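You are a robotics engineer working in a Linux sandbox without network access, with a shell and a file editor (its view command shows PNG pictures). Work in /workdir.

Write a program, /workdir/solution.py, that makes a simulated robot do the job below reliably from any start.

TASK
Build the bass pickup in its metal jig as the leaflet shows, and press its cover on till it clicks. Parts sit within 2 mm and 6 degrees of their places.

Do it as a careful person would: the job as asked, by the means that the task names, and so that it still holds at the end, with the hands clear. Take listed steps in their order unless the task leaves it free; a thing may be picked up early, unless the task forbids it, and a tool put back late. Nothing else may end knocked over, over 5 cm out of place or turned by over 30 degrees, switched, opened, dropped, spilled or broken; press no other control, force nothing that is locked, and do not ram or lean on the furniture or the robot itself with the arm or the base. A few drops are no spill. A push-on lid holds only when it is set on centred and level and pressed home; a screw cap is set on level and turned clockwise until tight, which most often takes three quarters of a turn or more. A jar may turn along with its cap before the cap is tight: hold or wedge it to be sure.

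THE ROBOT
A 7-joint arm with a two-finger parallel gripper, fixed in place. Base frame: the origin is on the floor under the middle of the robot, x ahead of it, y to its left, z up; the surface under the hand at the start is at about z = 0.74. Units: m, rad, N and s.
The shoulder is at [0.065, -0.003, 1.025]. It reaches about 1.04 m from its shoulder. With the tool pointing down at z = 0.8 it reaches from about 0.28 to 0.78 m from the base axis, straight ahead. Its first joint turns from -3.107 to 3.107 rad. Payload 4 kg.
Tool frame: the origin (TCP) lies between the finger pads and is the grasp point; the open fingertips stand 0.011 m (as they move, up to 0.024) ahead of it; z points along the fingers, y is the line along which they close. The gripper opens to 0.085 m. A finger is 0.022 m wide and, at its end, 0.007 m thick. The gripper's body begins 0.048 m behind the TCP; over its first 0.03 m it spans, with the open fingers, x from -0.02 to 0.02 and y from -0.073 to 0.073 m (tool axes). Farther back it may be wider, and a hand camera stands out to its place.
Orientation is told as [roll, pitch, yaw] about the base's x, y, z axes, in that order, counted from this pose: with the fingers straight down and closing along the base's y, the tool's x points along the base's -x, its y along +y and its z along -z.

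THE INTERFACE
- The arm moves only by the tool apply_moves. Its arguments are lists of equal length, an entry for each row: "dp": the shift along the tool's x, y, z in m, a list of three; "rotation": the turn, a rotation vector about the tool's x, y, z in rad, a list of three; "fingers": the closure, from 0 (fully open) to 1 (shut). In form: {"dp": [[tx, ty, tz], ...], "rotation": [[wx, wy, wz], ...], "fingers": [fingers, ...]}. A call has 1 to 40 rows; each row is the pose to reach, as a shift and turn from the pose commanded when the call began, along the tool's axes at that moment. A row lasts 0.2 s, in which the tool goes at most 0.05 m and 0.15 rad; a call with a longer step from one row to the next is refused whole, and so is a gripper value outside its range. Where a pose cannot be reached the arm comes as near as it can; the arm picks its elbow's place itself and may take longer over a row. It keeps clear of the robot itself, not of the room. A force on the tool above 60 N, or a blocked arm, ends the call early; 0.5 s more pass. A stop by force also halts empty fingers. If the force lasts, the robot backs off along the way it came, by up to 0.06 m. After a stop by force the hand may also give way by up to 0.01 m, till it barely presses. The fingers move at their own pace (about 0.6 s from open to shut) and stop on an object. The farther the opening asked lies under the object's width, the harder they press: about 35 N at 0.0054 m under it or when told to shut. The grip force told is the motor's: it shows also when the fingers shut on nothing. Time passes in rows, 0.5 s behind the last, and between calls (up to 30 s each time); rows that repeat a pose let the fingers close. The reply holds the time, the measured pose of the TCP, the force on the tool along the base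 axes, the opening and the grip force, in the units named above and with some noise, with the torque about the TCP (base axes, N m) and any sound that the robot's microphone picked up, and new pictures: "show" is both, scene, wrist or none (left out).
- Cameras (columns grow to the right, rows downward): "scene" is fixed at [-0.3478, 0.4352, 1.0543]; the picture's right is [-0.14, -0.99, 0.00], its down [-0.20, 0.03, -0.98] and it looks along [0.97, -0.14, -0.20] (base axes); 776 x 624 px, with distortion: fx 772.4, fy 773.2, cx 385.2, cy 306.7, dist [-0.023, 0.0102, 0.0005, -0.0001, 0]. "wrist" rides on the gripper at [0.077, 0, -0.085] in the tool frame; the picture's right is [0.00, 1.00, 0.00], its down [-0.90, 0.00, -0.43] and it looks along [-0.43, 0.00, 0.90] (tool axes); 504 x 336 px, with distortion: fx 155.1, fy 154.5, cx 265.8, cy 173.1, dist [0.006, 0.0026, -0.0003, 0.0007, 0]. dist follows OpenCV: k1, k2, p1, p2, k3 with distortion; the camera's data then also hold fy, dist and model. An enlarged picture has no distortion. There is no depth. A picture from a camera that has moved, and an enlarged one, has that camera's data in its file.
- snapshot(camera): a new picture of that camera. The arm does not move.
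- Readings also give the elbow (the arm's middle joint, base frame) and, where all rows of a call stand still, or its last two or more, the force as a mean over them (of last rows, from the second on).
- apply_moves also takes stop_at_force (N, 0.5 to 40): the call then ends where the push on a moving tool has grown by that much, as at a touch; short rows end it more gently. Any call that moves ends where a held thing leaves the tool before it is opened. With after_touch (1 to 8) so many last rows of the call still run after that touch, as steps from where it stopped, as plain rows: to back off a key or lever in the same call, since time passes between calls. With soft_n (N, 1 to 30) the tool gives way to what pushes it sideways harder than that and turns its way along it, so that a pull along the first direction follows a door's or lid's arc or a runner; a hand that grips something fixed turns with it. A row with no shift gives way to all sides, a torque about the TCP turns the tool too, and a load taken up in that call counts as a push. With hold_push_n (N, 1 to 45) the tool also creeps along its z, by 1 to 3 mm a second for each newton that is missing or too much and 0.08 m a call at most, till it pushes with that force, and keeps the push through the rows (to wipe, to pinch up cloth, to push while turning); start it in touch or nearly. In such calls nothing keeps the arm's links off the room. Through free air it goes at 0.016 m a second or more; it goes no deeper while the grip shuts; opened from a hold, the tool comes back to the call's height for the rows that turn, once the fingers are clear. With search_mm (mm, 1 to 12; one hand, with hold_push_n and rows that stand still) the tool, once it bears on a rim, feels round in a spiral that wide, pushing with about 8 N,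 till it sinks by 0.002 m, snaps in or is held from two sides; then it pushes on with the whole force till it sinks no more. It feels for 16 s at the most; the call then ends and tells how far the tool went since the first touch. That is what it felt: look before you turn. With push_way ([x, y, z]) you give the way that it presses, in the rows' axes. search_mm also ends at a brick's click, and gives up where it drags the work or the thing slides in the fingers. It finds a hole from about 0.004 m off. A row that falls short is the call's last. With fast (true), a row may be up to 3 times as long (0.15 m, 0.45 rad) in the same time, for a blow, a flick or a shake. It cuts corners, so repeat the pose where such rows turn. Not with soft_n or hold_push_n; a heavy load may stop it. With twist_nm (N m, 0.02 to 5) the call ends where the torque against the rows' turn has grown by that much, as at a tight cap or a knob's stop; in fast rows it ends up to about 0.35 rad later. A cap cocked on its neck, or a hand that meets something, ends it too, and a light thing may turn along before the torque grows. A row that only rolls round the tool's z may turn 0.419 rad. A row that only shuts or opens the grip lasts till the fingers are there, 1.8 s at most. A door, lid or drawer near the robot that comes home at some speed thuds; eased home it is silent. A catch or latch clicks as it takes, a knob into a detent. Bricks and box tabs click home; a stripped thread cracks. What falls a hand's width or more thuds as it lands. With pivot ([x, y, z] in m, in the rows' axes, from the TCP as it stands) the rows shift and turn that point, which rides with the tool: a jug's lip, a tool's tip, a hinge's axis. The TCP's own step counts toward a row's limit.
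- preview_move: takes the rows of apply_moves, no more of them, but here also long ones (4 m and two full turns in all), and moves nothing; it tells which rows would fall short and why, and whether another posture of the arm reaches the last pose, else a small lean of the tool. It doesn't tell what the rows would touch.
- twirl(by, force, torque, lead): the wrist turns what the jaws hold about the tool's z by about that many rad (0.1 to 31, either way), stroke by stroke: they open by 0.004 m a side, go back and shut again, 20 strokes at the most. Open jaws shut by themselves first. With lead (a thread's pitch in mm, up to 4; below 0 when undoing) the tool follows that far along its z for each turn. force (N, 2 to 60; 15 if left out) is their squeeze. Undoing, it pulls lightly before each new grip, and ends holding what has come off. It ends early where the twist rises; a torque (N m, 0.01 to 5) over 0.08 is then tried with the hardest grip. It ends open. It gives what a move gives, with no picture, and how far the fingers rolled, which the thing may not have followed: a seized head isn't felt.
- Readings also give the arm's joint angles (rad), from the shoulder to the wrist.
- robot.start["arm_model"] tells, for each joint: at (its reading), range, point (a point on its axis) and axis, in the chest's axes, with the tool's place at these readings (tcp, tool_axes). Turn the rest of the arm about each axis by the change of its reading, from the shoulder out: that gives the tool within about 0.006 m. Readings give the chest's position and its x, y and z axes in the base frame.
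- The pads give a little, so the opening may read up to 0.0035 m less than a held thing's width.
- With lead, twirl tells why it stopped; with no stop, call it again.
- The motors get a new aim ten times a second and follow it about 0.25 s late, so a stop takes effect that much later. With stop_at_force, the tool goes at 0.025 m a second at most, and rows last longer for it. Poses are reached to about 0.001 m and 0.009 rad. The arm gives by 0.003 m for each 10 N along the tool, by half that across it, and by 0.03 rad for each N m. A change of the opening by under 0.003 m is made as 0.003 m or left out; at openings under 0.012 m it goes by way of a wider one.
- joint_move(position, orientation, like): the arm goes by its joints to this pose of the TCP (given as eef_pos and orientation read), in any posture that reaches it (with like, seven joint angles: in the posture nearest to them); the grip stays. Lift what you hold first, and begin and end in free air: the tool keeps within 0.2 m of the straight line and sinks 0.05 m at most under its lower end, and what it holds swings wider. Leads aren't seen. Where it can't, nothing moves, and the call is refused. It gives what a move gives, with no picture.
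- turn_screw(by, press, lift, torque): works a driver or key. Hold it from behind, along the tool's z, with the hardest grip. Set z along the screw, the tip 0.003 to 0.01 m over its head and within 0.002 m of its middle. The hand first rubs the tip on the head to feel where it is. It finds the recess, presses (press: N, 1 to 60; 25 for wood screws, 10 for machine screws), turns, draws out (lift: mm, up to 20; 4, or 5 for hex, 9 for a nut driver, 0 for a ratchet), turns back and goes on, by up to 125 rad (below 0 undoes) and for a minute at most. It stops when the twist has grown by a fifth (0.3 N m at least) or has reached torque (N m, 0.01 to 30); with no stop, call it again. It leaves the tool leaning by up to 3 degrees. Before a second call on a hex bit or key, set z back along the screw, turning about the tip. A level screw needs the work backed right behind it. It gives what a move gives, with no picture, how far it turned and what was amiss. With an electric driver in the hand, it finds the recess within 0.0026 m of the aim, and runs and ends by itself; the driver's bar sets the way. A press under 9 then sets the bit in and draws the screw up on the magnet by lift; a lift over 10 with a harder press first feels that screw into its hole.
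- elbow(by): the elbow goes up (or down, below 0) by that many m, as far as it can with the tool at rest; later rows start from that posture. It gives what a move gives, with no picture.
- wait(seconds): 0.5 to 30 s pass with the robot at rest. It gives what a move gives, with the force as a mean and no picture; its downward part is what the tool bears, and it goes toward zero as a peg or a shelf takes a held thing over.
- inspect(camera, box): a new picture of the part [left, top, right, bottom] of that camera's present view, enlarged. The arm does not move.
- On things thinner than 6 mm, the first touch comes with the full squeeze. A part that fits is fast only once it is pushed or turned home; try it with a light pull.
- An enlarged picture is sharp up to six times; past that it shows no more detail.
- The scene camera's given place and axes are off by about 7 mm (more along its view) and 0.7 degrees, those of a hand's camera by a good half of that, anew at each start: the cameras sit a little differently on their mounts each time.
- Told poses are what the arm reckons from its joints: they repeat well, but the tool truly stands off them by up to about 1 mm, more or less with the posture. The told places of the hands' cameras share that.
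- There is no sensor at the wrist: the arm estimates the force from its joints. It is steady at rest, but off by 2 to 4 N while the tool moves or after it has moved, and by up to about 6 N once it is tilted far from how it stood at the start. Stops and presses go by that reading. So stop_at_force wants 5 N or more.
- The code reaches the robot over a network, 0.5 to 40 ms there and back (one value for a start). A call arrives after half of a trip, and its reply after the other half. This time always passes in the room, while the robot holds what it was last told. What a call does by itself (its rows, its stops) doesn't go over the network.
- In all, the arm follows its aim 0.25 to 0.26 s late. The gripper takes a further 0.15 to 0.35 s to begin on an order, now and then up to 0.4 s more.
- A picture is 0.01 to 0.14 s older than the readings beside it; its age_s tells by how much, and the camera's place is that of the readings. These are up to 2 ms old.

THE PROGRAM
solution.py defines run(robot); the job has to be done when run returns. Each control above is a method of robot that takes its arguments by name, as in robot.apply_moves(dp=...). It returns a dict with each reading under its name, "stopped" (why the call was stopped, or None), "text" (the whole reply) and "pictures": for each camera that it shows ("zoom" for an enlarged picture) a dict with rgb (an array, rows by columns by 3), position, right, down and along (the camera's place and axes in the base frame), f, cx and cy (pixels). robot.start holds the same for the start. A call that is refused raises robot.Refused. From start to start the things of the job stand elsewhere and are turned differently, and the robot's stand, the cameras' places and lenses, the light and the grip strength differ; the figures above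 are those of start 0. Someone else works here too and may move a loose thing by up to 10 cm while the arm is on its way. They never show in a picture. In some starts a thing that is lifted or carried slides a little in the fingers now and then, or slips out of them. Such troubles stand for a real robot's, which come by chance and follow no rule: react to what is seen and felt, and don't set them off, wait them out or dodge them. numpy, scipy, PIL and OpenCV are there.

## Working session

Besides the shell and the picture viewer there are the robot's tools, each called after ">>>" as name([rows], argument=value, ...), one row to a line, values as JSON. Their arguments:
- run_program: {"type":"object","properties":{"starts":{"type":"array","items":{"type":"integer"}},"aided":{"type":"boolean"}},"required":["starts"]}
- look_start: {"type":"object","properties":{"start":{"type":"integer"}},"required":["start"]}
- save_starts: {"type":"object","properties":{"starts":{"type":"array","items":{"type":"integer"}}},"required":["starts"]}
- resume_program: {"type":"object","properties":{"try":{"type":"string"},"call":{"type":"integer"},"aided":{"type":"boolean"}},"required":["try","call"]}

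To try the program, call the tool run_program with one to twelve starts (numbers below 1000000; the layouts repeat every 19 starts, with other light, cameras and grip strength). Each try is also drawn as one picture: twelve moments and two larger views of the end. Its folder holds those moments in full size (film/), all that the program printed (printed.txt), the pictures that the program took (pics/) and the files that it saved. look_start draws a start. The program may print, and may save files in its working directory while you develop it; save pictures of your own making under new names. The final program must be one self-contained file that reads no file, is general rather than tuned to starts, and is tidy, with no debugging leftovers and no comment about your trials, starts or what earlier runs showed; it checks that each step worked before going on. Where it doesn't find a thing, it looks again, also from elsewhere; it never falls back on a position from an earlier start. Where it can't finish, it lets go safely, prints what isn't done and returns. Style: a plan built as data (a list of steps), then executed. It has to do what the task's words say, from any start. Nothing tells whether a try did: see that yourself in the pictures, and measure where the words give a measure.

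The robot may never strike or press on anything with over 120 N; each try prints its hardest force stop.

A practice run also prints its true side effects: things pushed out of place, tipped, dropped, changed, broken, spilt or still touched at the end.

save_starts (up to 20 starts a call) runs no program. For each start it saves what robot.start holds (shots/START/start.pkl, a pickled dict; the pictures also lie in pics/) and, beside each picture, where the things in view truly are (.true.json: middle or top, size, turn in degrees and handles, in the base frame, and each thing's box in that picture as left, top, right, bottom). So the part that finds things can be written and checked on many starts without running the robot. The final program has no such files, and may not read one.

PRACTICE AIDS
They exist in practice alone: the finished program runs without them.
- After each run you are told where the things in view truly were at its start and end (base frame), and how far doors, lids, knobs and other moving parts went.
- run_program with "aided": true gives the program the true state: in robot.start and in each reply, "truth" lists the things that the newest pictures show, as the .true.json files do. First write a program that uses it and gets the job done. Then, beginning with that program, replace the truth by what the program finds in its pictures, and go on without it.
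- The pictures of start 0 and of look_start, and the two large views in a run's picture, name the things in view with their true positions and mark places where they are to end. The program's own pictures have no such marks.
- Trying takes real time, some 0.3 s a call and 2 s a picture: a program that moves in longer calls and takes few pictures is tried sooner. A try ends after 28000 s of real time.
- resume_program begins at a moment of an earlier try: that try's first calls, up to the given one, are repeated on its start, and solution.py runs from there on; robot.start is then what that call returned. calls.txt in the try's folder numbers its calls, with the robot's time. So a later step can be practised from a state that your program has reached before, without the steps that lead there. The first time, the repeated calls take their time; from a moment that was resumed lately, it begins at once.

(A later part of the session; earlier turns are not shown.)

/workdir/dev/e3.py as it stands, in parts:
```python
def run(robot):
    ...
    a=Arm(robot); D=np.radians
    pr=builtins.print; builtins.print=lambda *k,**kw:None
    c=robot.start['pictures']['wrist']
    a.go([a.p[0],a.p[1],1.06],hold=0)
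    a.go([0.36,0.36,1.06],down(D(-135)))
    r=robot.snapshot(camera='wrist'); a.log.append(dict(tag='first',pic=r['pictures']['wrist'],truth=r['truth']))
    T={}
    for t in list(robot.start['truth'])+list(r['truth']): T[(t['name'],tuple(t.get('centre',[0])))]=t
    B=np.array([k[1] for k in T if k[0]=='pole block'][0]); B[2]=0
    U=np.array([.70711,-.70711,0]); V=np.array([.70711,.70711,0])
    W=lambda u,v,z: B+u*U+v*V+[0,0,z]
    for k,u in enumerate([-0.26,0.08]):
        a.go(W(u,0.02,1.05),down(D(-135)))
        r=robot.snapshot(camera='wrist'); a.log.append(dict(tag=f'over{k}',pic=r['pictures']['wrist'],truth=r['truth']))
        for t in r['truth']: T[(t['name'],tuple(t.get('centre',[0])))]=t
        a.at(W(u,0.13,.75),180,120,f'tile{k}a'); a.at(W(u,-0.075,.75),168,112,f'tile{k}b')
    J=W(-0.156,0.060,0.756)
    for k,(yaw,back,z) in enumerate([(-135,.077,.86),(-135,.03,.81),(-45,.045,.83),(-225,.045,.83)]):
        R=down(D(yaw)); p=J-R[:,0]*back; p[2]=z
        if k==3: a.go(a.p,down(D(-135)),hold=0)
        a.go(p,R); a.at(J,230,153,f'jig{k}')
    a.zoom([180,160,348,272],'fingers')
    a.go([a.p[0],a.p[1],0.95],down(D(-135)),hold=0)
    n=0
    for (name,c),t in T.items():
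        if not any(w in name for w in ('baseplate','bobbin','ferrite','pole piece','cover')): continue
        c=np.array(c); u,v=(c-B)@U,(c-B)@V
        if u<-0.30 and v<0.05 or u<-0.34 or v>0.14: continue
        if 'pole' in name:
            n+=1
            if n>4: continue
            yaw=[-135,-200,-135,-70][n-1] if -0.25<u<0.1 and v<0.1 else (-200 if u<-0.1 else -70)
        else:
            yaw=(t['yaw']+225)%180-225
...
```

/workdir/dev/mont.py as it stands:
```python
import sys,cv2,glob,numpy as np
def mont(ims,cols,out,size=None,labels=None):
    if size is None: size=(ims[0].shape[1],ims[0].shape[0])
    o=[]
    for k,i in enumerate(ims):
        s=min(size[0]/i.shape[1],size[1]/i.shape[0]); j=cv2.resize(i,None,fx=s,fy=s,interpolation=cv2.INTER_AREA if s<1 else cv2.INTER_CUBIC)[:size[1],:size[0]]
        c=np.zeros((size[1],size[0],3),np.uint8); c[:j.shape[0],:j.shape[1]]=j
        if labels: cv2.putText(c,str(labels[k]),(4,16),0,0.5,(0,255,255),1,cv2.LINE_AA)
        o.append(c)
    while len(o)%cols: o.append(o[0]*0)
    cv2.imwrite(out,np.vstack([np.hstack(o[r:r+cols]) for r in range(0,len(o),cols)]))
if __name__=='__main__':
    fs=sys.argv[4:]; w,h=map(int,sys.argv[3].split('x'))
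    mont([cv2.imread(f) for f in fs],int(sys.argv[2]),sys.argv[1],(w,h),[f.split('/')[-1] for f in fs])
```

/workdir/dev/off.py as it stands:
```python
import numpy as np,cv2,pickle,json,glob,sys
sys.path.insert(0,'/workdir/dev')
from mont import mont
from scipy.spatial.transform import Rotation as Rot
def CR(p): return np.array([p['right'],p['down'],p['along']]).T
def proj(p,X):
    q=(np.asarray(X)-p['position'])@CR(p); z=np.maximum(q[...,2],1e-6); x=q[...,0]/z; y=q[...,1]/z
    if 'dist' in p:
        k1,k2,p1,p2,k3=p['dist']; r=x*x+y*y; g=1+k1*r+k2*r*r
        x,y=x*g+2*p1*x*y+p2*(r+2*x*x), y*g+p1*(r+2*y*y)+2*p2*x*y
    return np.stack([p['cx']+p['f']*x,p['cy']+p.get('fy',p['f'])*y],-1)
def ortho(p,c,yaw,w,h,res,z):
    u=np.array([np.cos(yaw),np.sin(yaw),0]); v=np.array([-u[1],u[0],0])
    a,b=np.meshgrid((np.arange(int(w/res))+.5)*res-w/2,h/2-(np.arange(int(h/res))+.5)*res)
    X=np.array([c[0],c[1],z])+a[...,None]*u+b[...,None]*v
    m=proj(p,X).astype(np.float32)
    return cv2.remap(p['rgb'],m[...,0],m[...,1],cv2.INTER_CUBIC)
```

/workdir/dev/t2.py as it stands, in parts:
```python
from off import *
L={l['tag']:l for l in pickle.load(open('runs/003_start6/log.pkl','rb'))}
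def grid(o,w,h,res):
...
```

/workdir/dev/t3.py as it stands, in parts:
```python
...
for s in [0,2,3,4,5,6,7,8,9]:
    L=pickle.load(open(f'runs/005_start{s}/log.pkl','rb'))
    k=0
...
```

View /workdir/v/a.png

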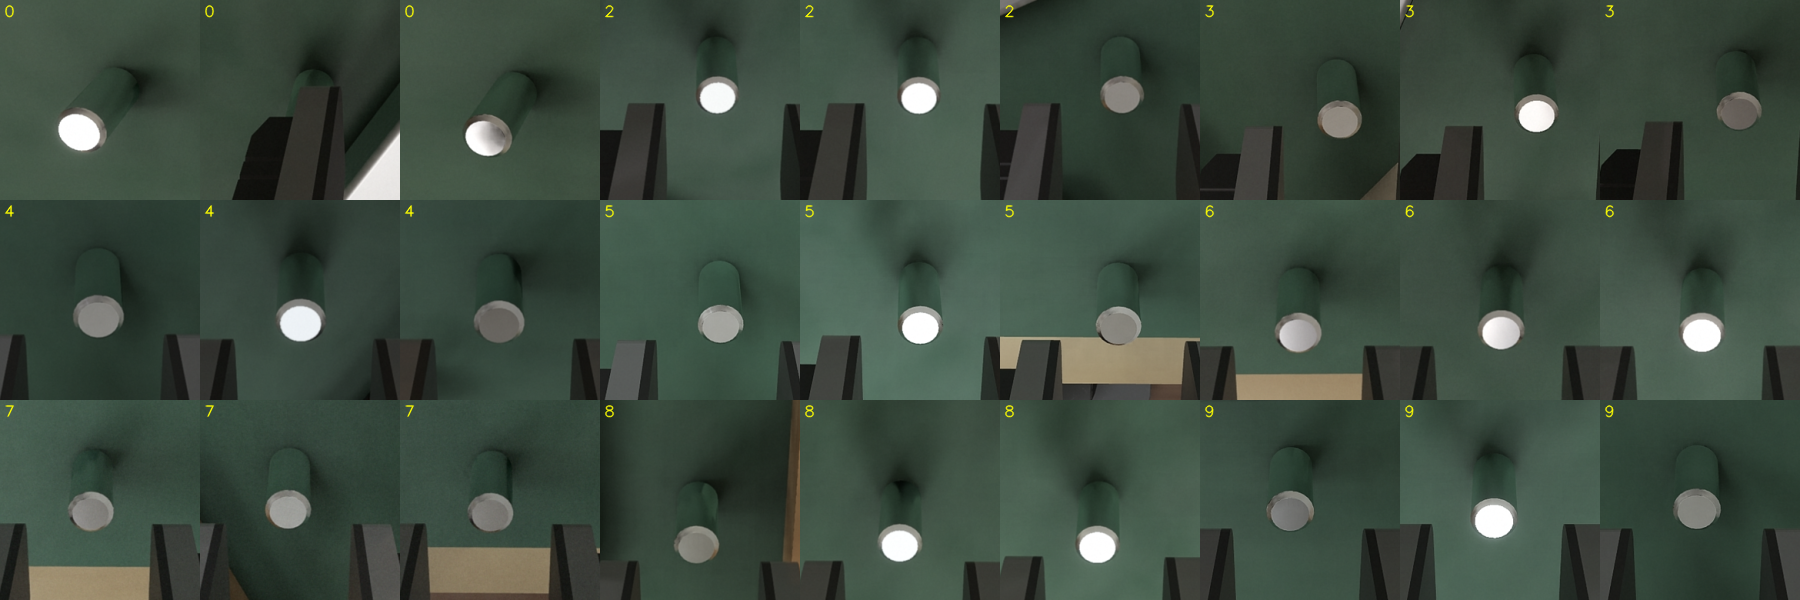

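View /workdir/v/b.png

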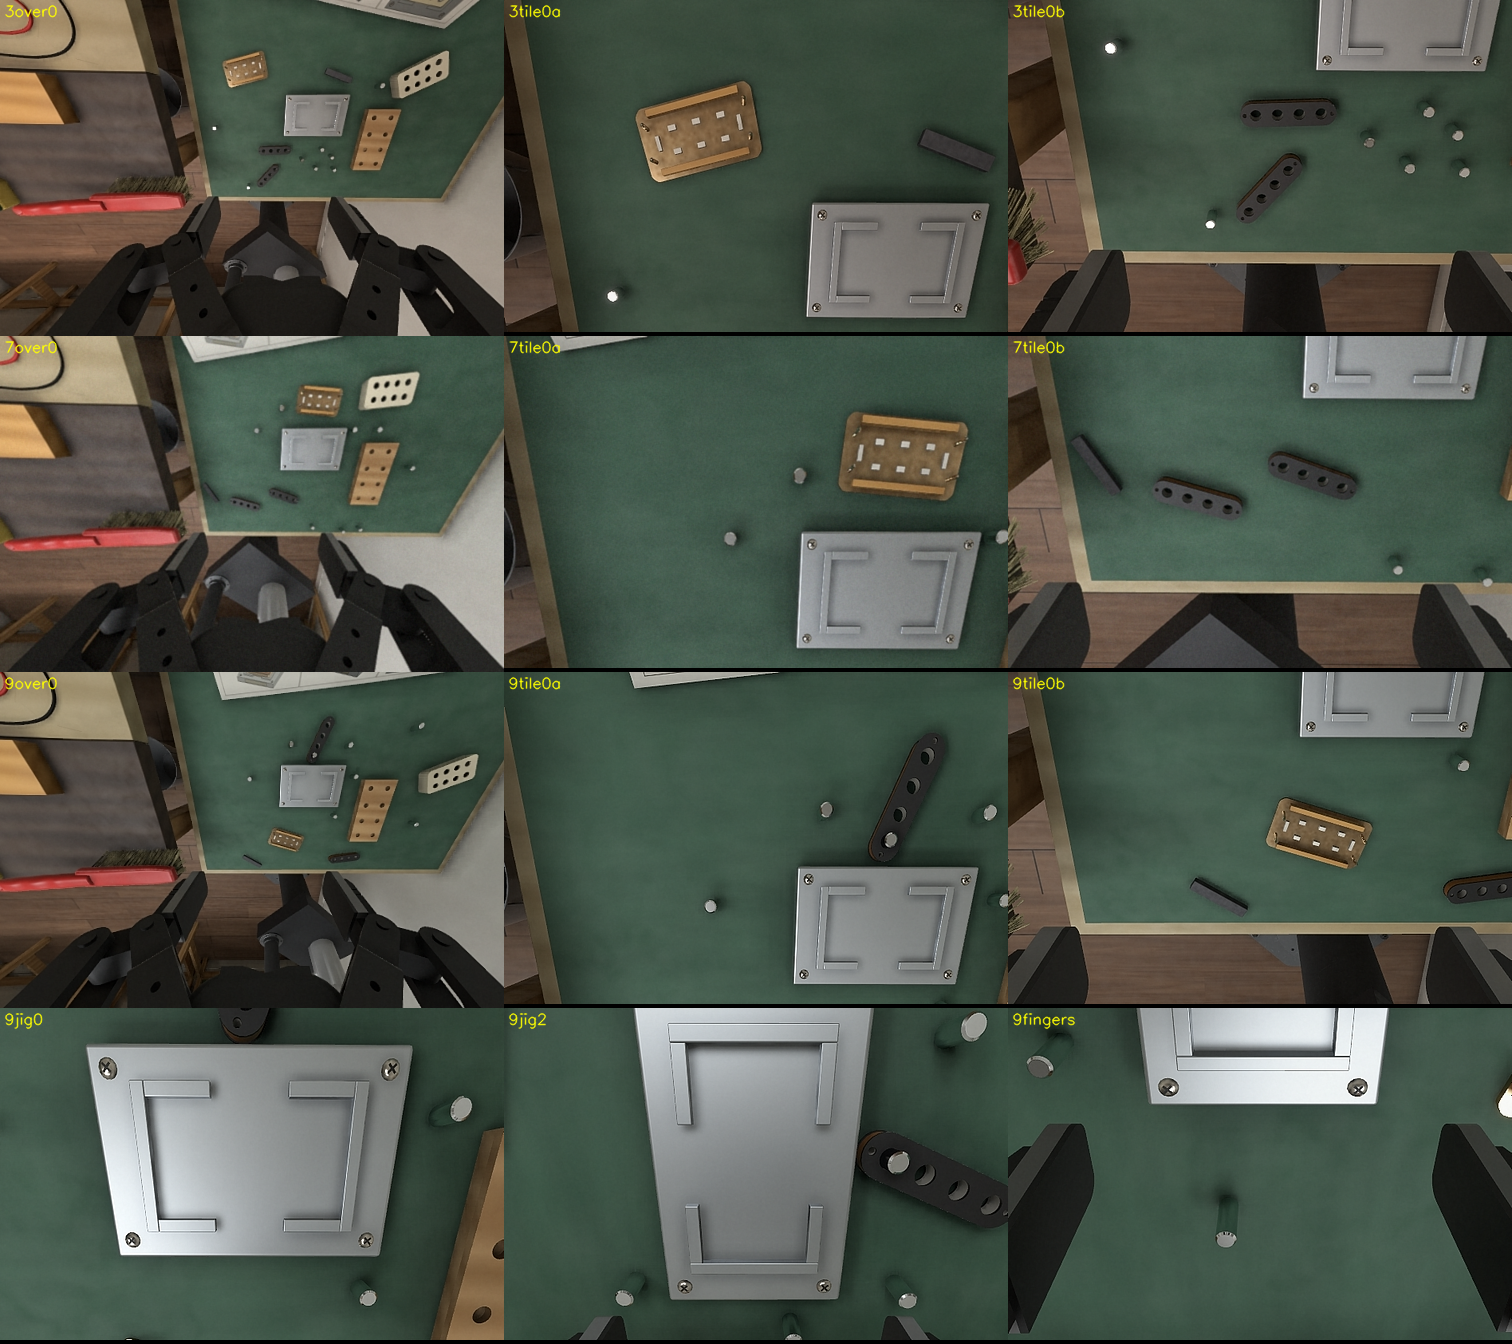

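```bash
cd /workdir; cat > dev/t4.py <<'EOF'
from off import *
L=pickle.load(open(f'runs/005_start0/log.pkl','rb'))
for l in L:
    if 'last' in l: print(l['tag'],l['last']['eef_pos'],l['last']['orientation'],l.get('thing',{}).get('centre'),l['last']['stopped'],l['last']['joint angles'])
EOF
python3 dev/t4.py | cut -c1-170; grep -v -E 'apply_moves$|inspect$' runs/005_start0/calls.txt runs/005_start1/calls.txt | cut -c1-400; cat runs/005_start1/printed.txt; ls runs/005_start1
```

```text
tile0a [0.4019, 0.5219, 1.0499] [-0.002, -0.002, -2.355] None None [1.098, 0.852, 0.417, 0.56, -0.318, 1.768, -0.089]
tile0b [0.4019, 0.5219, 1.0499] [-0.002, -0.002, -2.355] None None [1.098, 0.852, 0.417, 0.56, -0.318, 1.768, -0.089]
tile1a [0.6414, 0.2804, 1.0497] [-0.002, -0.002, -2.355] None None [0.504, 0.969, 0.412, 0.297, -0.358, 1.899, 0.407]
tile1b [0.6414, 0.2804, 1.0497] [-0.002, -0.002, -2.355] None None [0.504, 0.969, 0.412, 0.297, -0.358, 1.899, 0.407]
jig0 [0.4484, 0.4213, 0.8598] [-0.002, -0.002, -2.355] None None [1.033, 0.808, 0.401, 1.299, -0.323, 1.101, 0.192]
jig1 [0.4817, 0.455, 0.8097] [-0.002, -0.003, -2.355] None None [0.99, 0.972, 0.375, 1.115, -0.346, 1.115, 0.175]
jig2 [0.5352, 0.4441, 0.8301] [0.002, 0.0, -0.786] None None [0.768, 1.007, 0.047, 0.922, -0.042, 1.213, 1.628]
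jig3 [0.4711, 0.5084, 0.83] [-0.004, 0.0, 2.362] None None [1.136, 1.07, 0.677, 0.923, -0.604, 1.309, -1.374]
fingers [0.4711, 0.5084, 0.83] [-0.004, 0.0, 2.362] None None [1.136, 1.07, 0.677, 0.923, -0.604, 1.309, -1.374]
mid [0.4568, 0.5765, 0.8791] [-0.002, 0.007, -2.62] [0.451, 0.611, 0.751] None [1.07, 1.157, 0.52, 0.468, -0.471, 1.566, -0.321]
near [0.457, 0.5771, 0.804] [-0.002, 0.007, -2.62] [0.451, 0.611, 0.751] None [1.091, 1.208, 0.497, 0.604, -0.469, 1.389, -0.29]
mid [0.4125, 0.4083, 0.878] [0.007, 0.003, -0.733] [0.387, 0.45, 0.744] None [1.009, 0.695, 0.269, 1.429, -0.202, 1.037, 1.71]
near [0.4132, 0.4094, 0.803] [0.007, 0.004, -0.735] [0.387, 0.45, 0.744] None [0.986, 0.801, 0.225, 1.494, -0.218, 0.862, 1.721]
mid [0.4018, 0.3142, 0.8774] [-0.003, 0.007, -2.388] [0.365, 0.357, 0.746] None [1.162, 0.604, 0.649, 1.724, -0.438, 0.956, 0.412]
near [0.4027, 0.3143, 0.8023] [-0.003, 0.007, -2.388] [0.365, 0.357, 0.746] None [1.11, 0.728, 0.574, 1.792, -0.546, 0.778, 0.501]
mid [0.3548, 0.3311, 0.877] [-0.004, 0.005, -2.234] [0.32, 0.38, 0.751] None [1.271, 0.56, 0.637, 1.796, -0.415, 0.916, 0.457]
near [0.3548, 0.331, 0.802] [-0.004, 0.005, -2.234] [0.32, 0.38, 0.751] None [1.196, 0.686, 0.532, 1.866, -0.511, 0.724, 0.536]
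mid [0.5537, 0.4974, 0.8782] [-0.01, 0.003, 2.934] [0.543, 0.524, 0.751] None [0.934, 1.178, 0.756, 0.476, -0.689, 1.593, -0.822]
near [0.5546, 0.4982, 0.8032] [-0.01, 0.003, 2.934] [0.543, 0.524, 0.751] None [0.962, 1.236, 0.726, 0.607, -0.689, 1.428, -0.777]
mid [0.4868, 0.367, 0.877] [-0.004, 0.01, -2.213] [0.457, 0.404, 0.751] None [1.087, 0.822, 0.738, 1.346, -0.571, 1.178, 0.632]
near [0.4871, 0.3676, 0.8023] [-0.004, 0.01, -2.213] [0.457, 0.404, 0.751] None [1.073, 0.922, 0.695, 1.415, -0.646, 1.028, 0.688]
mid [0.6498, 0.1814, 0.8766] [0.01, 0.007, -1.077] [0.593, 0.197, 0.751] None [0.494, 0.888, 0.456, 1.08, -0.379, 1.243, 1.997]
near [0.6506, 0.1819, 0.801] [0.01, 0.007, -1.077] [0.593, 0.197, 0.751] None [0.496, 0.979, 0.442, 1.154, -0.422, 1.087, 2.03]
mid [0.485, 0.2664, 0.8762] [0.002, 0.011, -2.196] [0.442, 0.305, 0.751] None [1.0, 0.698, 0.737, 1.597, -0.529, 1.044, 0.834]
near [0.4859, 0.267, 0.801] [0.002, 0.011, -2.196] [0.442, 0.305, 0.751] None [0.956, 0.812, 0.663, 1.662, -0.621, 0.88, 0.906]
runs/005_start0/calls.txt:3 5.3 s snapshot
runs/005_start0/calls.txt:5 7.2 s snapshot
runs/005_start0/calls.txt:9 10.0 s snapshot
runs/005_start1/calls.txt:3 5.3 s snapshot
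runs/005_start1/calls.txt:5 7.2 s snapshot
runs/005_start1/calls.txt:9 14.3 s snapshot
calls.txt
film
film.png
pics
printed.txt
solution.py
```

```bash
cd /workdir; cat > dev/core0.py <<'EOF'
import cv2, numpy as np
from scipy.spatial.transform import Rotation
MM=1e-3
def frame(xyz=(0,0,0),rotvec=(0,0,0)):
    T=np.eye(4); T[:3,:3]=cv2.Rodrigues(np.array(rotvec,float))[0]; T[:3,3]=xyz; return T
def nudge(v): return frame(v[:3],v[3:6])
def carry(T,P): return np.asarray(P)@T[:3,:3].T+T[:3,3]
inv=np.linalg.inv
class Picture:
    def __init__(s,d):
        s.rgb=d['rgb']; s.f=d['f']; s.c=np.array([d['cx'],d['cy']]); s.told=np.eye(4)
        s.told[:3,:3]=Rotation.from_matrix(np.array([d['right'],d['down'],d['along']]).T).as_matrix(); s.told[:3,3]=d['position']
        im=cv2.GaussianBlur(np.sqrt(s.rgb.astype(np.float32)+4),(0,0),0.8)
        r,g,b=cv2.split(im); F=cv2.merge([(r+g+b)/3,1.5*(g-r),1.0*(g-b)])
        s.gx=cv2.Scharr(F,-1,1,0,scale=1/32); s.gy=cv2.Scharr(F,-1,0,1,scale=1/32)
    def px(s,Q): return s.c+s.f*Q[...,:2]/np.maximum(Q[...,2:],1e-4)
    def edges(s,T,E,sig):
        """T model->camera"""
        Q=carry(T,E[:,:3]); uv=s.px(Q); t=s.px(carry(T,E[:,:3]+1e-4*E[:,3:6]))-uv
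        t/=np.linalg.norm(t,axis=1,keepdims=True)+1e-12; n=np.c_[t[:,1],-t[:,0]]
        sp=max(0.7,sig*s.f/np.median(Q[:,2])); d=np.arange(-np.ceil(2.5*sp),np.ceil(2.5*sp)+.1,.5)
        m=(uv[:,None]+d[None,:,None]*n[:,None]).astype(np.float32)
        gx,gy=(cv2.remap(g,m[...,0],m[...,1],cv2.INTER_LINEAR) for g in (s.gx,s.gy))
        a=np.linalg.norm(gx*n[:,0,None,None]+gy*n[:,1,None,None],axis=2); b=np.linalg.norm(gx*t[:,0,None,None]+gy*t[:,1,None,None],axis=2)
        c=a[:,1:-1]; peak=(c>=a[:,:-2])&(c>a[:,2:])&(c>2*b[:,1:-1])
        st=c*c/(c*c+0.15**2)
        sc=peak*st*np.exp(-.5*(d[1:-1]/sp)**2); k=sc.argmax(1); i=np.arange(len(E))
        l,mid,r=a[i,k],a[i,k+1],a[i,k+2]
        off=d[k+1]+.25*(r-l)/np.maximum(2*mid-l-r,1e-6)
        h,w=s.rgb.shape[:2]; ok=(sc[i,k]>0)&(uv>3).all(1)&(uv<[w-4,h-4]).all(1)
        return uv+np.where(ok,off,0)[:,None]*n,n,st[i,k]*ok,sp
def line(a,b,n):
    a,b=np.array(a,float),np.array(b,float); u=(np.arange(n)+.5)/n
    return np.c_[(a+u[:,None]*(b-a))*MM,np.tile((b-a)/np.linalg.norm(b-a),(n,1))]
def arc(x,y,z,r,n,a0=0,a1=360):
    a=np.radians(a0+(np.arange(n)+.5)/n*(a1-a0))
    return np.c_[np.c_[x+r*np.cos(a),y+r*np.sin(a),z+0*a]*MM,-np.sin(a),np.cos(a),0*a]
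def rect(x,y,z,hx,hy,nx,ny,cut=0.7):
    return np.vstack([line((x+s*(hx-cut),y+s*hy,z),(x-s*(hx-cut),y+s*hy,z),nx) for s in (1,-1)]+[line((x+s*hx,y-s*(hy-cut),z),(x+s*hx,y+s*(hy-cut),z),ny) for s in (1,-1)])
def solve(res,x,iters=3):
    for _ in range(iters):
        r,w=res(x); J=np.array([(res(x+1e-6*e)[0]-r)/1e-6 for e in np.eye(len(x))]).T
        H=J.T@(J*w[:,None]); x=x-np.linalg.solve(H+1e-9*np.eye(len(x)),J.T@(w*r))
    return x,H
EOF
cat > dev/t5.py <<'EOF'
from off import *
from core0 import *
def cover(d):
    hx,hy,p,q,r=d['hx'],d['hy'],d['p'],d['q'],d['r']
    return np.vstack([rect(0,0,22,hx,hy,24,12,8)]+[arc(i*p,j*q,22,r,20) for i in(-1.5,-.5,.5,1.5) for j in(-1,1)])
def bob(d):
    hx,hy=d['hx'],d['hy']
    return np.vstack([line((s*(hx-hy),s*hy,12),(-s*(hx-hy),s*hy,12),24) for s in(1,-1)]+[arc(hx-hy,0,12,hy,12,-90,90),arc(hy-hx,0,12,hy,12,90,270)]+[arc(i*d['p'],0,12,d['r'],24) for i in(-1.5,-.5,.5,1.5)]+[arc(i*d['px'],0,12,d['pr'],12) for i in(-1,1)])
def base(d):
    return np.vstack([rect(0,0,d['t'],d['hx'],d['hy'],20,12,8)]+[rect(0,s*d['wy'],d['wz'],d['wx'],d['wt'],20,2) for s in(1,-1)]+[rect(i*d['lp'],s*d['ly'],d['lz'],d['lx'],d['lt'],5,2) for i in(-1,0,1) for s in(1,-1)]+[rect(s*d['ex'],0,d['ez'],d['et'],d['ey'],2,8) for s in(1,-1)])
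def bar(d): return rect(0,0,8,d['hx'],d['hy'],30,6)
def jig(d):
    E=[rect(0,0,0,d['hx'],d['hy'],30,20,3)]+[arc(i*d['sx'],j*d['sy'],d['sz'],d['sr'],12) for i in(1,-1) for j in(1,-1)]
    z=d['rz']
    for i in(1,-1):
        E+=[line((i*d['ix'],-d['iy']+1,z),(i*d['ix'],d['iy']-1,z),16),line((i*d['ox'],-d['oy']+1,z),(i*d['ox'],d['oy']-1,z),16)]
        for j in(1,-1): E+=[line((i*(d['g']+1),j*d['iy'],z),(i*(d['ix']-1),j*d['iy'],z),10),line((i*(d['g']+1),j*d['oy'],z),(i*(d['ox']-1),j*d['oy'],z),10),line((i*d['g'],j*(d['iy']+1),z),(i*d['g'],j*(d['oy']-1),z),3)]
    return np.vstack(E)
M={'cover':(cover,dict(hx=45,hy=24.6,p=19,q=11,r=5.35),['p']),
 'bobbin':(bob,dict(hx=42,hy=10.7,p=19,r=4.9,px=38,pr=1.8),['p']),
 'baseplate':(base,dict(hx=45,hy=24.6,t=2,wy=20.4,wz=10,wx=36,wt=2.2,lp=19,ly=7.5,lz=6,lx=3,lt=1.5,ex=32,ez=6,et=1.5,ey=5),['hx','t']),
 'bar':(bar,dict(hx=30,hy=5.5),['hx']),
 'jig':(jig,dict(hx=70,hy=45,sx=62,sy=37,sz=.3,sr=4,rz=4,ix=46,iy=25.6,ox=52,oy=31.6,g=17.5),['sx'])}
def coarse(p,T,E,W):
    best=None
    for dx in np.arange(-8,9,2)*MM:
      for dy in np.arange(-8,9,2)*MM:
       for dz in (-5e-3,0,5e-3):
        t=T@frame((dx,dy,dz)); uv=p.px(carry(t,E[:,:3])); _,_,w,_=p.edges(t,E[::2],.5e-3)
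        if best is None or w.sum()>best[0]: best=(w.sum(),t)
    return best[1]
def fit6(p,T,E):
    for sig in (1.2,.8,.5,.3,.2):
        uv,n,w,sp=p.edges(T,E,sig*MM)
        def res(x):
            r=((p.px(carry(T@nudge(x),E[:,:3]))-uv)*n).sum(1)
            return np.r_[r,x[3:5]/.02],np.r_[w/(1+(r/(.6*sp))**2),1,1]
        x,H=solve(res,np.zeros(6)); T=T@nudge(x)
    uv,n,w,sp=p.edges(T,E,.2*MM); r=((p.px(carry(T,E[:,:3]))-uv)*n).sum(1)
    return T,(w*(abs(r)<.7)).mean()
def load():
    O={k:[] for k in M}; U=np.array([.70711,-.70711,0]); V=np.array([.70711,.70711,0])
    for s in [0,2,3,4,5,6,7,8,9]:
        L=pickle.load(open(f'runs/005_start{s}/log.pkl','rb'))
        B=np.array([t['centre'] for t in L[-1]['things'] if t['name']=='pole block'][0]); B[2]=.756
        for l in L:
            if l['tag'].startswith('jig'): O['jig'].append((s,l,frame(B-.156*U+.06*V,(0,0,-np.pi/4))))
            if l['tag'] in('near',):
                t=l['thing']
                for k in M:
                    if k in t['name']: O[k].append((s,l,frame((*t['centre'][:2],.74),(0,0,np.radians(t['yaw'])))))
    for l in pickle.load(open('runs/003_start6/log.pkl','rb')):
        for k,tg,c,y in [('baseplate','base',(.222,.434),-132),('bobbin','bob',(.357,.291),-12),('cover','cover',(.385,.122),-58)]:
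            if l['tag'].startswith(tg): O[k].append((6,l,frame((*c,.74),(0,0,np.radians(y)))))
    return O
if __name__=='__main__':
  O=load(); out={}; ims=[]
  for k,(fn,d,fixed) in M.items():
    V=[]
    for s,l,W in O[k]:
        p=Picture(l['pic']); E=fn(d); T,q=fit6(p,coarse(p,inv(p.told)@W,E,W),E); V.append([p,T,q,s,l])
    print(k,np.round([v[2] for v in V],2)); V=[v for v in V if v[2]>.3]
    keys=[a for a in d if a not in fixed]
    for sig in (.5,.3,.2,.15):
        E=fn(d); ob=[v[0].edges(v[1],E,sig*MM) for v in V]
        def res(x):
            E=fn({**d,**{a:d[a]+x[i]*1e3 for i,a in enumerate(keys)}}); R=[];Wt=[]
            for j,(v,(uv,n,w,sp)) in enumerate(zip(V,ob)):
                r=((v[0].px(carry(v[1]@nudge(x[len(keys)+6*j:][:6]),E[:,:3]))-uv)*n).sum(1); R.append(r); Wt.append(w/(1+(r/(.6*sp))**2))
            return np.concatenate(R),np.concatenate(Wt)
        x,H=solve(res,np.zeros(len(keys)+6*len(V)),2)
        for i,a in enumerate(keys): d[a]+=x[i]*1e3
        for j,v in enumerate(V): v[1]=v[1]@nudge(x[len(keys)+6*j:][:6])
    print({a:round(float(b),2) for a,b in d.items()})
    out[k]=[(v[3],v[4]['tag'],v[0].told,v[1],v[4]['last']) for v in V]
    for v in V[1:3]:
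        im=cv2.resize(v[0].rgb[...,::-1],None,fx=1.5,fy=1.5,interpolation=cv2.INTER_CUBIC)
        for u in v[0].px(carry(v[1],fn(d)[:,:3])): cv2.circle(im,tuple(np.round((u*1.5+.25)*16).astype(int)),14,(255,0,255),-1,cv2.LINE_AA,4)
        ims.append(im)
  pickle.dump(out,open('dev/fits.pkl','wb')); mont([ims[i] for i in (2,4,5,8)],2,'v/a.png')
EOF
time python3 dev/t5.py
```

```text
cover [0.8  0.81 0.95 0.86 0.89 0.93 0.8  0.87 0.85]
{'hx': 44.85, 'hy': 24.69, 'p': 19.0, 'q': 11.09, 'r': 5.28}
bobbin [0.94 0.68 0.92 0.92 0.59 0.86 0.89 0.83 0.68 0.93 0.73 0.6  0.85]
{'hx': 41.87, 'hy': 10.69, 'p': 19.0, 'r': 4.91, 'px': 37.97, 'pr': 1.8}
baseplate [0.56 0.53 0.51 0.55 0.5  0.58 0.56]
{'hx': 45.0, 'hy': 24.76, 't': 2.0, 'wy': 19.64, 'wz': 9.94, 'wx': 35.0, 'wt': 2.28, 'lp': 19.04, 'ly': 7.74, 'lz': 5.92, 'lx': 2.96, 'lt': 1.78, 'ex': 32.07, 'ez': 5.88, 'et': 1.47, 'ey': 4.98}
bar [0.89 0.71 0.84]
{'hx': 30.0, 'hy': 5.31}
jig [0.74 0.62 0.62 0.51 0.71 0.56 0.62 0.53 0.74 0.52 0.65 0.54 0.47 0.28
 0.3  0.34 0.73 0.58 0.65 0.56 0.69 0.63 0.6  0.56 0.7  0.65 0.61 0.55
 0.7  0.56 0.67 0.57 0.74 0.65 0.59 0.49]
{'hx': 71.09, 'hy': 45.63, 'sx': 62.0, 'sy': 36.6, 'sz': 2.22, 'sr': 4.04, 'rz': 6.47, 'ix': 46.35, 'iy': 25.89, 'ox': 51.97, 'oy': 31.36, 'g': 17.52}
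real	0m22.452s
user	0m25.042s
sys	0m0.536s
```

View /workdir/v/a.png

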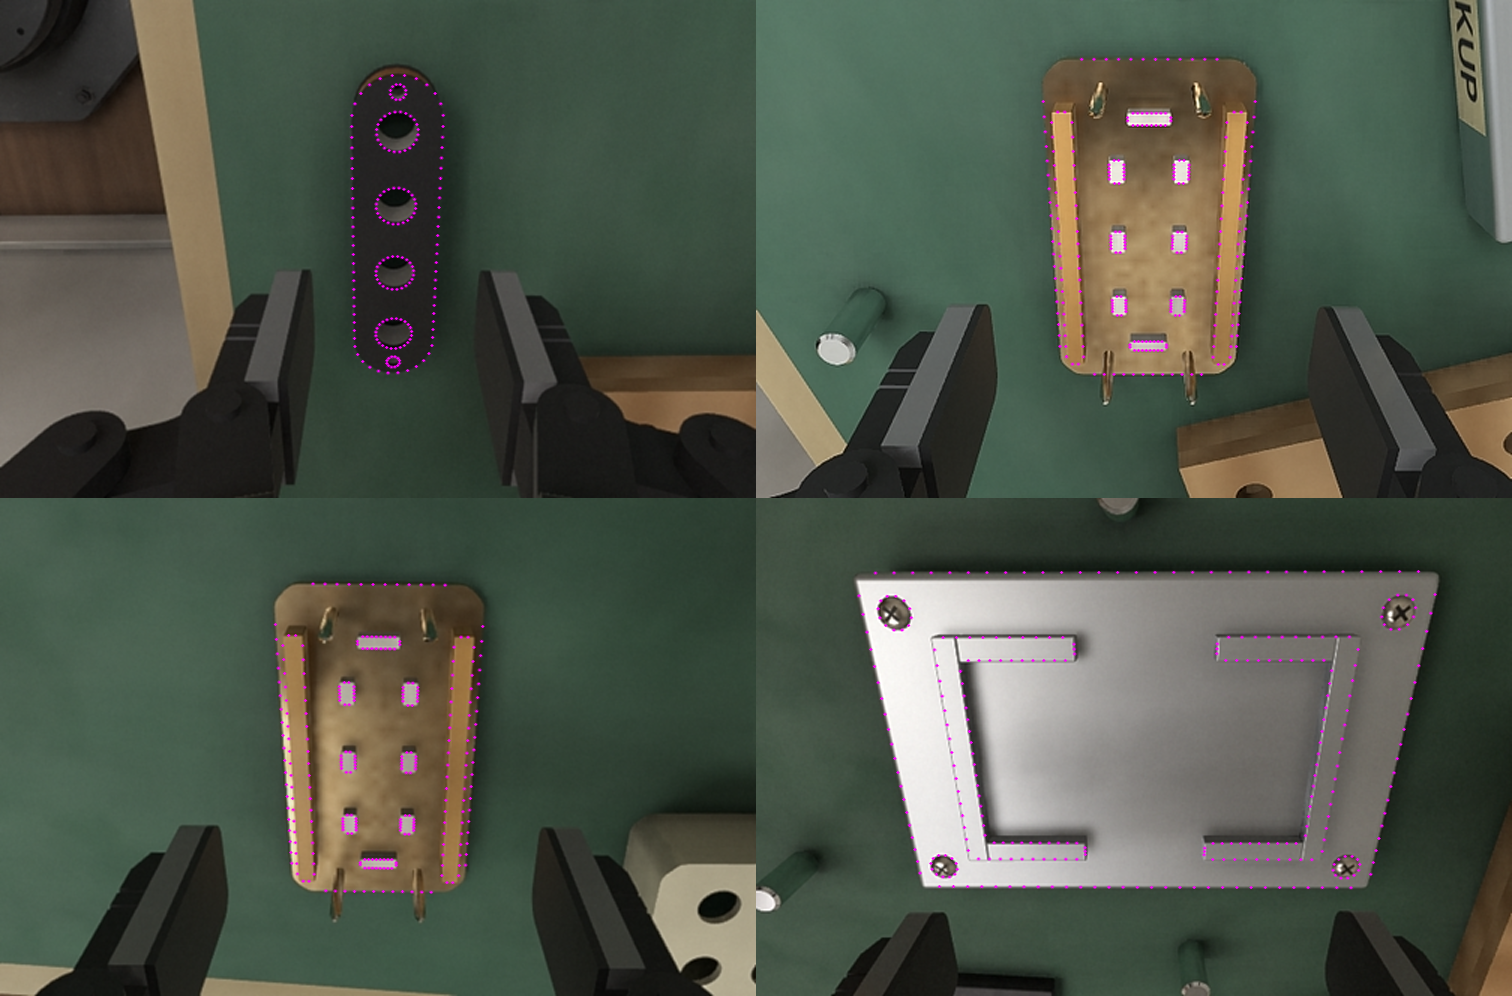

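```bash
cd /workdir; cat > dev/t6.py <<'EOF'
from off import *
from core0 import *
from scipy.optimize import least_squares
F=pickle.load(open('dev/fits.pkl','rb')); np.set_printoptions(precision=2,suppress=True,linewidth=200)
def vec(T): return np.r_[T[:3,3],Rotation.from_matrix(T[:3,:3]).as_rotvec()]
R0=np.diag([-1.,1.,-1.])
def eef(l):
    T=np.eye(4); T[:3,:3]=Rotation.from_euler('xyz',l['orientation']).as_matrix()@R0; T[:3,3]=l['eef_pos']; return T
for s in [0,2,3,5,6,7,8,9]:
  V=[v for v in F['jig'] if v[0]==s]
  Ms=[inv(eef(v[4]))@v[2] for k in F for v in F[k] if v[0]==s]; M=Ms[0]@nudge(np.mean([vec(inv(Ms[0])@m) for m in Ms],0))
  for mode in (0,1):
    told=[v[2] if mode==0 else eef(v[4])@M for v in V]
    W0=told[0]@V[0][3]; W0=frame(W0[:3,3],(0,0,-np.pi/4))
    def res(x):
        r=[]
        for t,v in zip(told,V):
            T=v[3].copy(); T[:3,3]*=1+x[10]
            r.append(vec(inv(W0@nudge([*x[6:9],0,0,x[9]]))@t@nudge(x[:6])@T)*[1e3,1e3,1e3,200,200,200])
        return np.r_[np.ravel(r),x[:3]*30,x[3:6]*20,x[10]*10]
    o=least_squares(res,np.zeros(11)); r=o.fun[:-7].reshape(-1,6)*[1,1,1,5,5,5]
    print(s,['cam','eef'][mode],'fix',o.x[:6]*1e3,'scale %.3f'%(1+o.x[10]),'rms mm,mrad',np.sqrt((r**2).mean(0)),'yaw %.2f'%np.degrees(o.x[9]))
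EOF
python3 dev/t6.py
```

```text
0 cam fix [ 0.27  0.94  0.15  1.75 -6.81  3.98] scale 0.981 rms mm,mrad [0.07 0.11 0.25 6.7  4.61 1.02] yaw -0.14
0 eef fix [ 0.93  0.64  0.56  2.04 -8.58  8.82] scale 0.984 rms mm,mrad [0.15 0.11 0.09 7.84 4.96 1.19] yaw -0.42
2 cam fix [-1.72  0.99  0.39 -5.8  -7.    0.73] scale 0.985 rms mm,mrad [0.02 0.08 0.11 8.67 5.17 1.11] yaw -0.58
2 eef fix [-1.16  1.23  0.62 -5.85 -6.81  0.96] scale 0.980 rms mm,mrad [0.02 0.06 0.11 9.46 5.83 1.56] yaw -0.58
3 cam fix [ -4.72   1.88   1.08   5.75 -12.52   1.44] scale 0.975 rms mm,mrad [ 0.1   0.11  0.23 10.    6.44  1.  ] yaw -0.45
3 eef fix [-5.34  2.23  1.36  5.95 -9.55 -4.16] scale 0.977 rms mm,mrad [0.05 0.12 0.19 9.12 6.74 0.71] yaw -0.07
5 cam fix [-1.63 -0.69  0.46 -5.14 -3.66 -5.18] scale 0.977 rms mm,mrad [0.1  0.08 0.08 8.56 5.01 0.95] yaw -0.36
5 eef fix [-1.26  0.27 -0.22 -5.02 -3.97 -3.87] scale 0.979 rms mm,mrad [0.03 0.05 0.08 8.44 5.01 0.93] yaw -0.42
6 cam fix [  2.79   1.7   -0.05  -5.77 -10.87   7.84] scale 0.982 rms mm,mrad [0.09 0.07 0.09 7.59 6.81 0.91] yaw -0.49
6 eef fix [ 2.63  2.05  0.74 -6.04 -9.66  4.21] scale 0.982 rms mm,mrad [0.08 0.07 0.05 5.62 5.12 1.05] yaw -0.25
7 cam fix [ 3.65  2.78  0.93 -7.77 -8.83 -4.57] scale 0.981 rms mm,mrad [0.13 0.11 0.19 6.77 6.97 0.91] yaw -0.13
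7 eef fix [  3.31   2.6    1.31  -7.6  -10.43  -0.77] scale 0.979 rms mm,mrad [0.04 0.06 0.13 6.85 6.9  0.29] yaw -0.37
8 cam fix [  2.65  -3.41  -1.57  12.85 -10.36  -5.92] scale 0.982 rms mm,mrad [0.04 0.07 0.07 9.38 7.13 1.04] yaw -0.11
8 eef fix [  3.    -3.21  -1.37  12.39 -10.88  -4.07] scale 0.983 rms mm,mrad [0.09 0.12 0.14 8.97 5.9  1.74] yaw -0.19
9 cam fix [0.64 4.77 2.55 1.51 0.65 0.91] scale 0.982 rms mm,mrad [0.07 0.05 0.07 8.67 5.76 0.56] yaw -0.20
9 eef fix [ 0.33  4.38  2.53  2.02 -0.44  4.14] scale 0.978 rms mm,mrad [0.06 0.05 0.08 8.93 6.01 0.48] yaw -0.39
```

```bash
cd /workdir; cat > dev/t7.py <<'EOF'
from t5 import *
from t6h import *
np.set_printoptions(precision=2,suppress=True,linewidth=200)
O=load()['jig']; S=[0,2,3,5,6,7,8,9]; O=[o for o in O if o[0] in S]
d=dict(hx=70,hy=45,sx=61,sy=36,sz=1.5,sr=4,rz=5.5,ix=45.5,iy=25.3,ox=51.3,oy=31,g=17.3)
keys=list(d); nk=len(keys)
F=pickle.load(open('dev/fits.pkl','rb'))['jig']
P=[Picture(o[1]['pic']) for o in O]; fix={s:np.eye(4) for s in S}; W={}; dev=[np.zeros(6) for o in O]
mode=int(sys.argv[1]); told=[p.told for p in P]
if mode:
  for s in S:
    I=[i for i,o in enumerate(O) if o[0]==s]; Ms=[inv(eef(O[i][1]['last']))@P[i].told for i in I]; M=Ms[0]@nudge(np.mean([vec(inv(Ms[0])@m) for m in Ms],0))
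    for i in I: told[i]=eef(O[i][1]['last'])@M
T0=[[f[3] for f in F if f[0]==o[0] and f[1]==o[1]['tag']][0].copy() for o in O]
for t in T0: t[:3,3]*=.982
for s in S:
    i=[i for i,o in enumerate(O) if o[0]==s][0]; W[s]=frame((told[i]@T0[i])[:3,3],(0,0,-np.pi/4))
T=T0
for it,sig in enumerate((.7,.7,.5,.4,.3,.2,.2)):
    E=jig(d); ob=[p.edges(t,E,sig*MM) for p,t in zip(P,T)]
    def poses(x):
        out=[]
        for i,o in enumerate(O):
            k=nk+10*S.index(o[0]); j=nk+10*len(S)+6*i
            out.append(inv(told[i]@fix[o[0]]@nudge(x[k:k+6])@nudge(dev[i]+x[j:j+6]))@W[o[0]]@nudge([*x[k+6:k+9],0,0,x[k+9]]))
        return out
    def res(x):
        E=jig({a:d[a]+x[i]*1e3 for i,a in enumerate(keys)}); R=[];Wt=[]
        for p,t,(uv,n,w,sp) in zip(P,poses(x),ob):
            r=((p.px(carry(t,E[:,:3]))-uv)*n).sum(1); R.append(r); Wt.append(w/(1+(r/(.6*sp))**2) if it else w)
        R.append(((np.array(dev)+x[nk+10*len(S):].reshape(-1,6))/[.3e-3,.3e-3,.3e-3,1e-3,1e-3,1e-3]).ravel()); Wt.append(np.ones(6*len(O)))
        for k,s in enumerate(S): R.append(vec(fix[s]@nudge(x[nk+10*k:][:6]))/[4e-3,4e-3,4e-3,.01,.01,.01]); Wt.append(np.ones(6))
        return np.concatenate(R),np.concatenate(Wt)
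    x,H=solve(res,np.zeros(nk+10*len(S)+6*len(O)),2); T=poses(x)
    for i,a in enumerate(keys): d[a]+=x[i]*1e3
    for k,s in enumerate(S): y=x[nk+10*k:]; fix[s]=fix[s]@nudge(y[:6]); W[s]=W[s]@nudge([*y[6:9],0,0,y[9]])
    dev=list(np.array(dev)+x[nk+10*len(S):].reshape(-1,6))
print({a:round(float(b),2) for a,b in d.items()})
for s in S: print(s,vec(fix[s])*1e3,W[s][:3,3]*1e3,np.degrees(vec(W[s])[5]))
print('dev',np.sqrt((np.array(dev)**2).mean(0))*1e3, np.array(dev).reshape(-1,4,6).mean(0)*1e3)
E=jig(d); ims=[]
for i in (5,6,13,19):
    im=cv2.resize(P[i].rgb[...,::-1],None,fx=1.8,fy=1.8,interpolation=cv2.INTER_CUBIC)
    uv,n,w,sp=P[i].edges(T[i],E,.2*MM); u0=P[i].px(carry(T[i],E[:,:3])); r=((u0-uv)*n).sum(1)
    for u,a,b in zip(u0,r,w): cv2.circle(im,tuple(np.round((u*1.8+.4)*16).astype(int)),16,(0,200,0) if abs(a)<.5 and b>.5 else (255,0,255),-1,cv2.LINE_AA,4)
    ims.append(im)
mont(ims,2,'v/a.png')
EOF
cat > dev/t6h.py <<'EOF'
from core0 import *
def vec(T): return np.r_[T[:3,3],Rotation.from_matrix(T[:3,:3]).as_rotvec()]
R0=np.diag([-1.,1.,-1.])
def eef(l):
    T=np.eye(4); T[:3,:3]=Rotation.from_euler('xyz',l['orientation']).as_matrix()@R0; T[:3,3]=l['eef_pos']; return T
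EOF
(python3 dev/t7.py 1 > /tmp/o1 &  python3 dev/t7.py 0 > /tmp/o0; wait); cat /tmp/o0 /tmp/o1
```

```text
{'hx': 69.67, 'hy': 44.77, 'sx': 60.84, 'sy': 35.9, 'sz': 1.99, 'sr': 3.98, 'rz': 6.21, 'ix': 45.51, 'iy': 25.41, 'ox': 50.99, 'oy': 30.76, 'g': 17.23}
0 [ 0.14  0.97  0.45  2.7  -5.5   1.72] [503.08 475.97 762.14] -44.956542951069935
2 [-1.79  1.19  0.56 -4.87 -6.34 -0.33] [467.96 512.53 749.71] -45.4956408372103
3 [ -4.65   1.89   0.93   6.42 -12.57  -0.64] [505.41 404.58 753.56] -45.32326600647044
5 [-1.38 -0.51 -0.13 -4.74 -5.63 -4.17] [433.06 547.96 757.42] -45.43274395917106
6 [ 2.59  1.44  0.58 -5.59 -8.18  2.2 ] [433.58 335.12 761.23] -45.114241060372336
7 [ 3.73  2.74  1.24 -7.24 -9.54 -4.14] [469.56 298.16 757.05] -45.15611014131668
8 [  2.88  -3.39  -1.6   12.67 -12.26  -4.83] [433.76 406.67 755.78] -45.193981098416174
9 [ 0.97  4.87  2.36  1.63 -1.14 -0.22] [396.79 511.18 761.58] -45.14242013007912
dev [0.08 0.09 0.09 0.27 0.27 0.3 ] [[ 0.02 -0.02 -0.04 -0.16  0.02 -0.33]
 [-0.08 -0.01  0.03  0.12 -0.42  0.18]
 [ 0.01  0.04  0.02  0.29  0.06 -0.2 ]
 [ 0.04 -0.   -0.01 -0.26  0.27  0.35]]
{'hx': 69.64, 'hy': 44.75, 'sx': 60.8, 'sy': 35.89, 'sz': 2.01, 'sr': 3.98, 'rz': 6.22, 'ix': 45.48, 'iy': 25.4, 'ox': 50.96, 'oy': 30.74, 'g': 17.22}
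0 [ 0.59  0.84  0.45  2.45 -6.53  4.3 ] [503.78 475.54 762.16] -45.125924100695855
2 [-1.21  1.24  0.6  -5.07 -6.32 -0.41] [468.65 511.6  749.79] -45.47957564049814
3 [ -5.1    1.99   1.01   6.52 -11.58  -3.94] [504.66 405.12 753.57] -45.131519138585176
5 [-0.93  0.03 -0.02 -4.41 -5.96 -3.39] [433.03 546.7  757.62] -45.48131223231176
6 [ 2.44  2.    0.94 -5.44 -7.07  0.55] [432.62 334.3  761.18] -44.993620675380086
7 [  3.38   2.82   1.34  -7.09 -10.97  -1.81] [468.8  298.73 757.08] -45.31056783706503
8 [  2.88  -2.99  -1.4   13.46 -11.53  -4.35] [433.54 406.03 755.81] -45.20851085379094
9 [ 0.71  4.6   2.24  1.94 -2.07  1.71] [396.86 512.1  761.63] -45.27653910852668
dev [0.08 0.07 0.09 0.27 0.25 0.37] [[ 0.04 -0.02 -0.06 -0.14  0.05 -0.31]
 [-0.06  0.02  0.06  0.06 -0.37  0.14]
 [ 0.01 -0.    0.03  0.35  0.06 -0.21]
 [ 0.01  0.01 -0.03 -0.27  0.19  0.37]]
```

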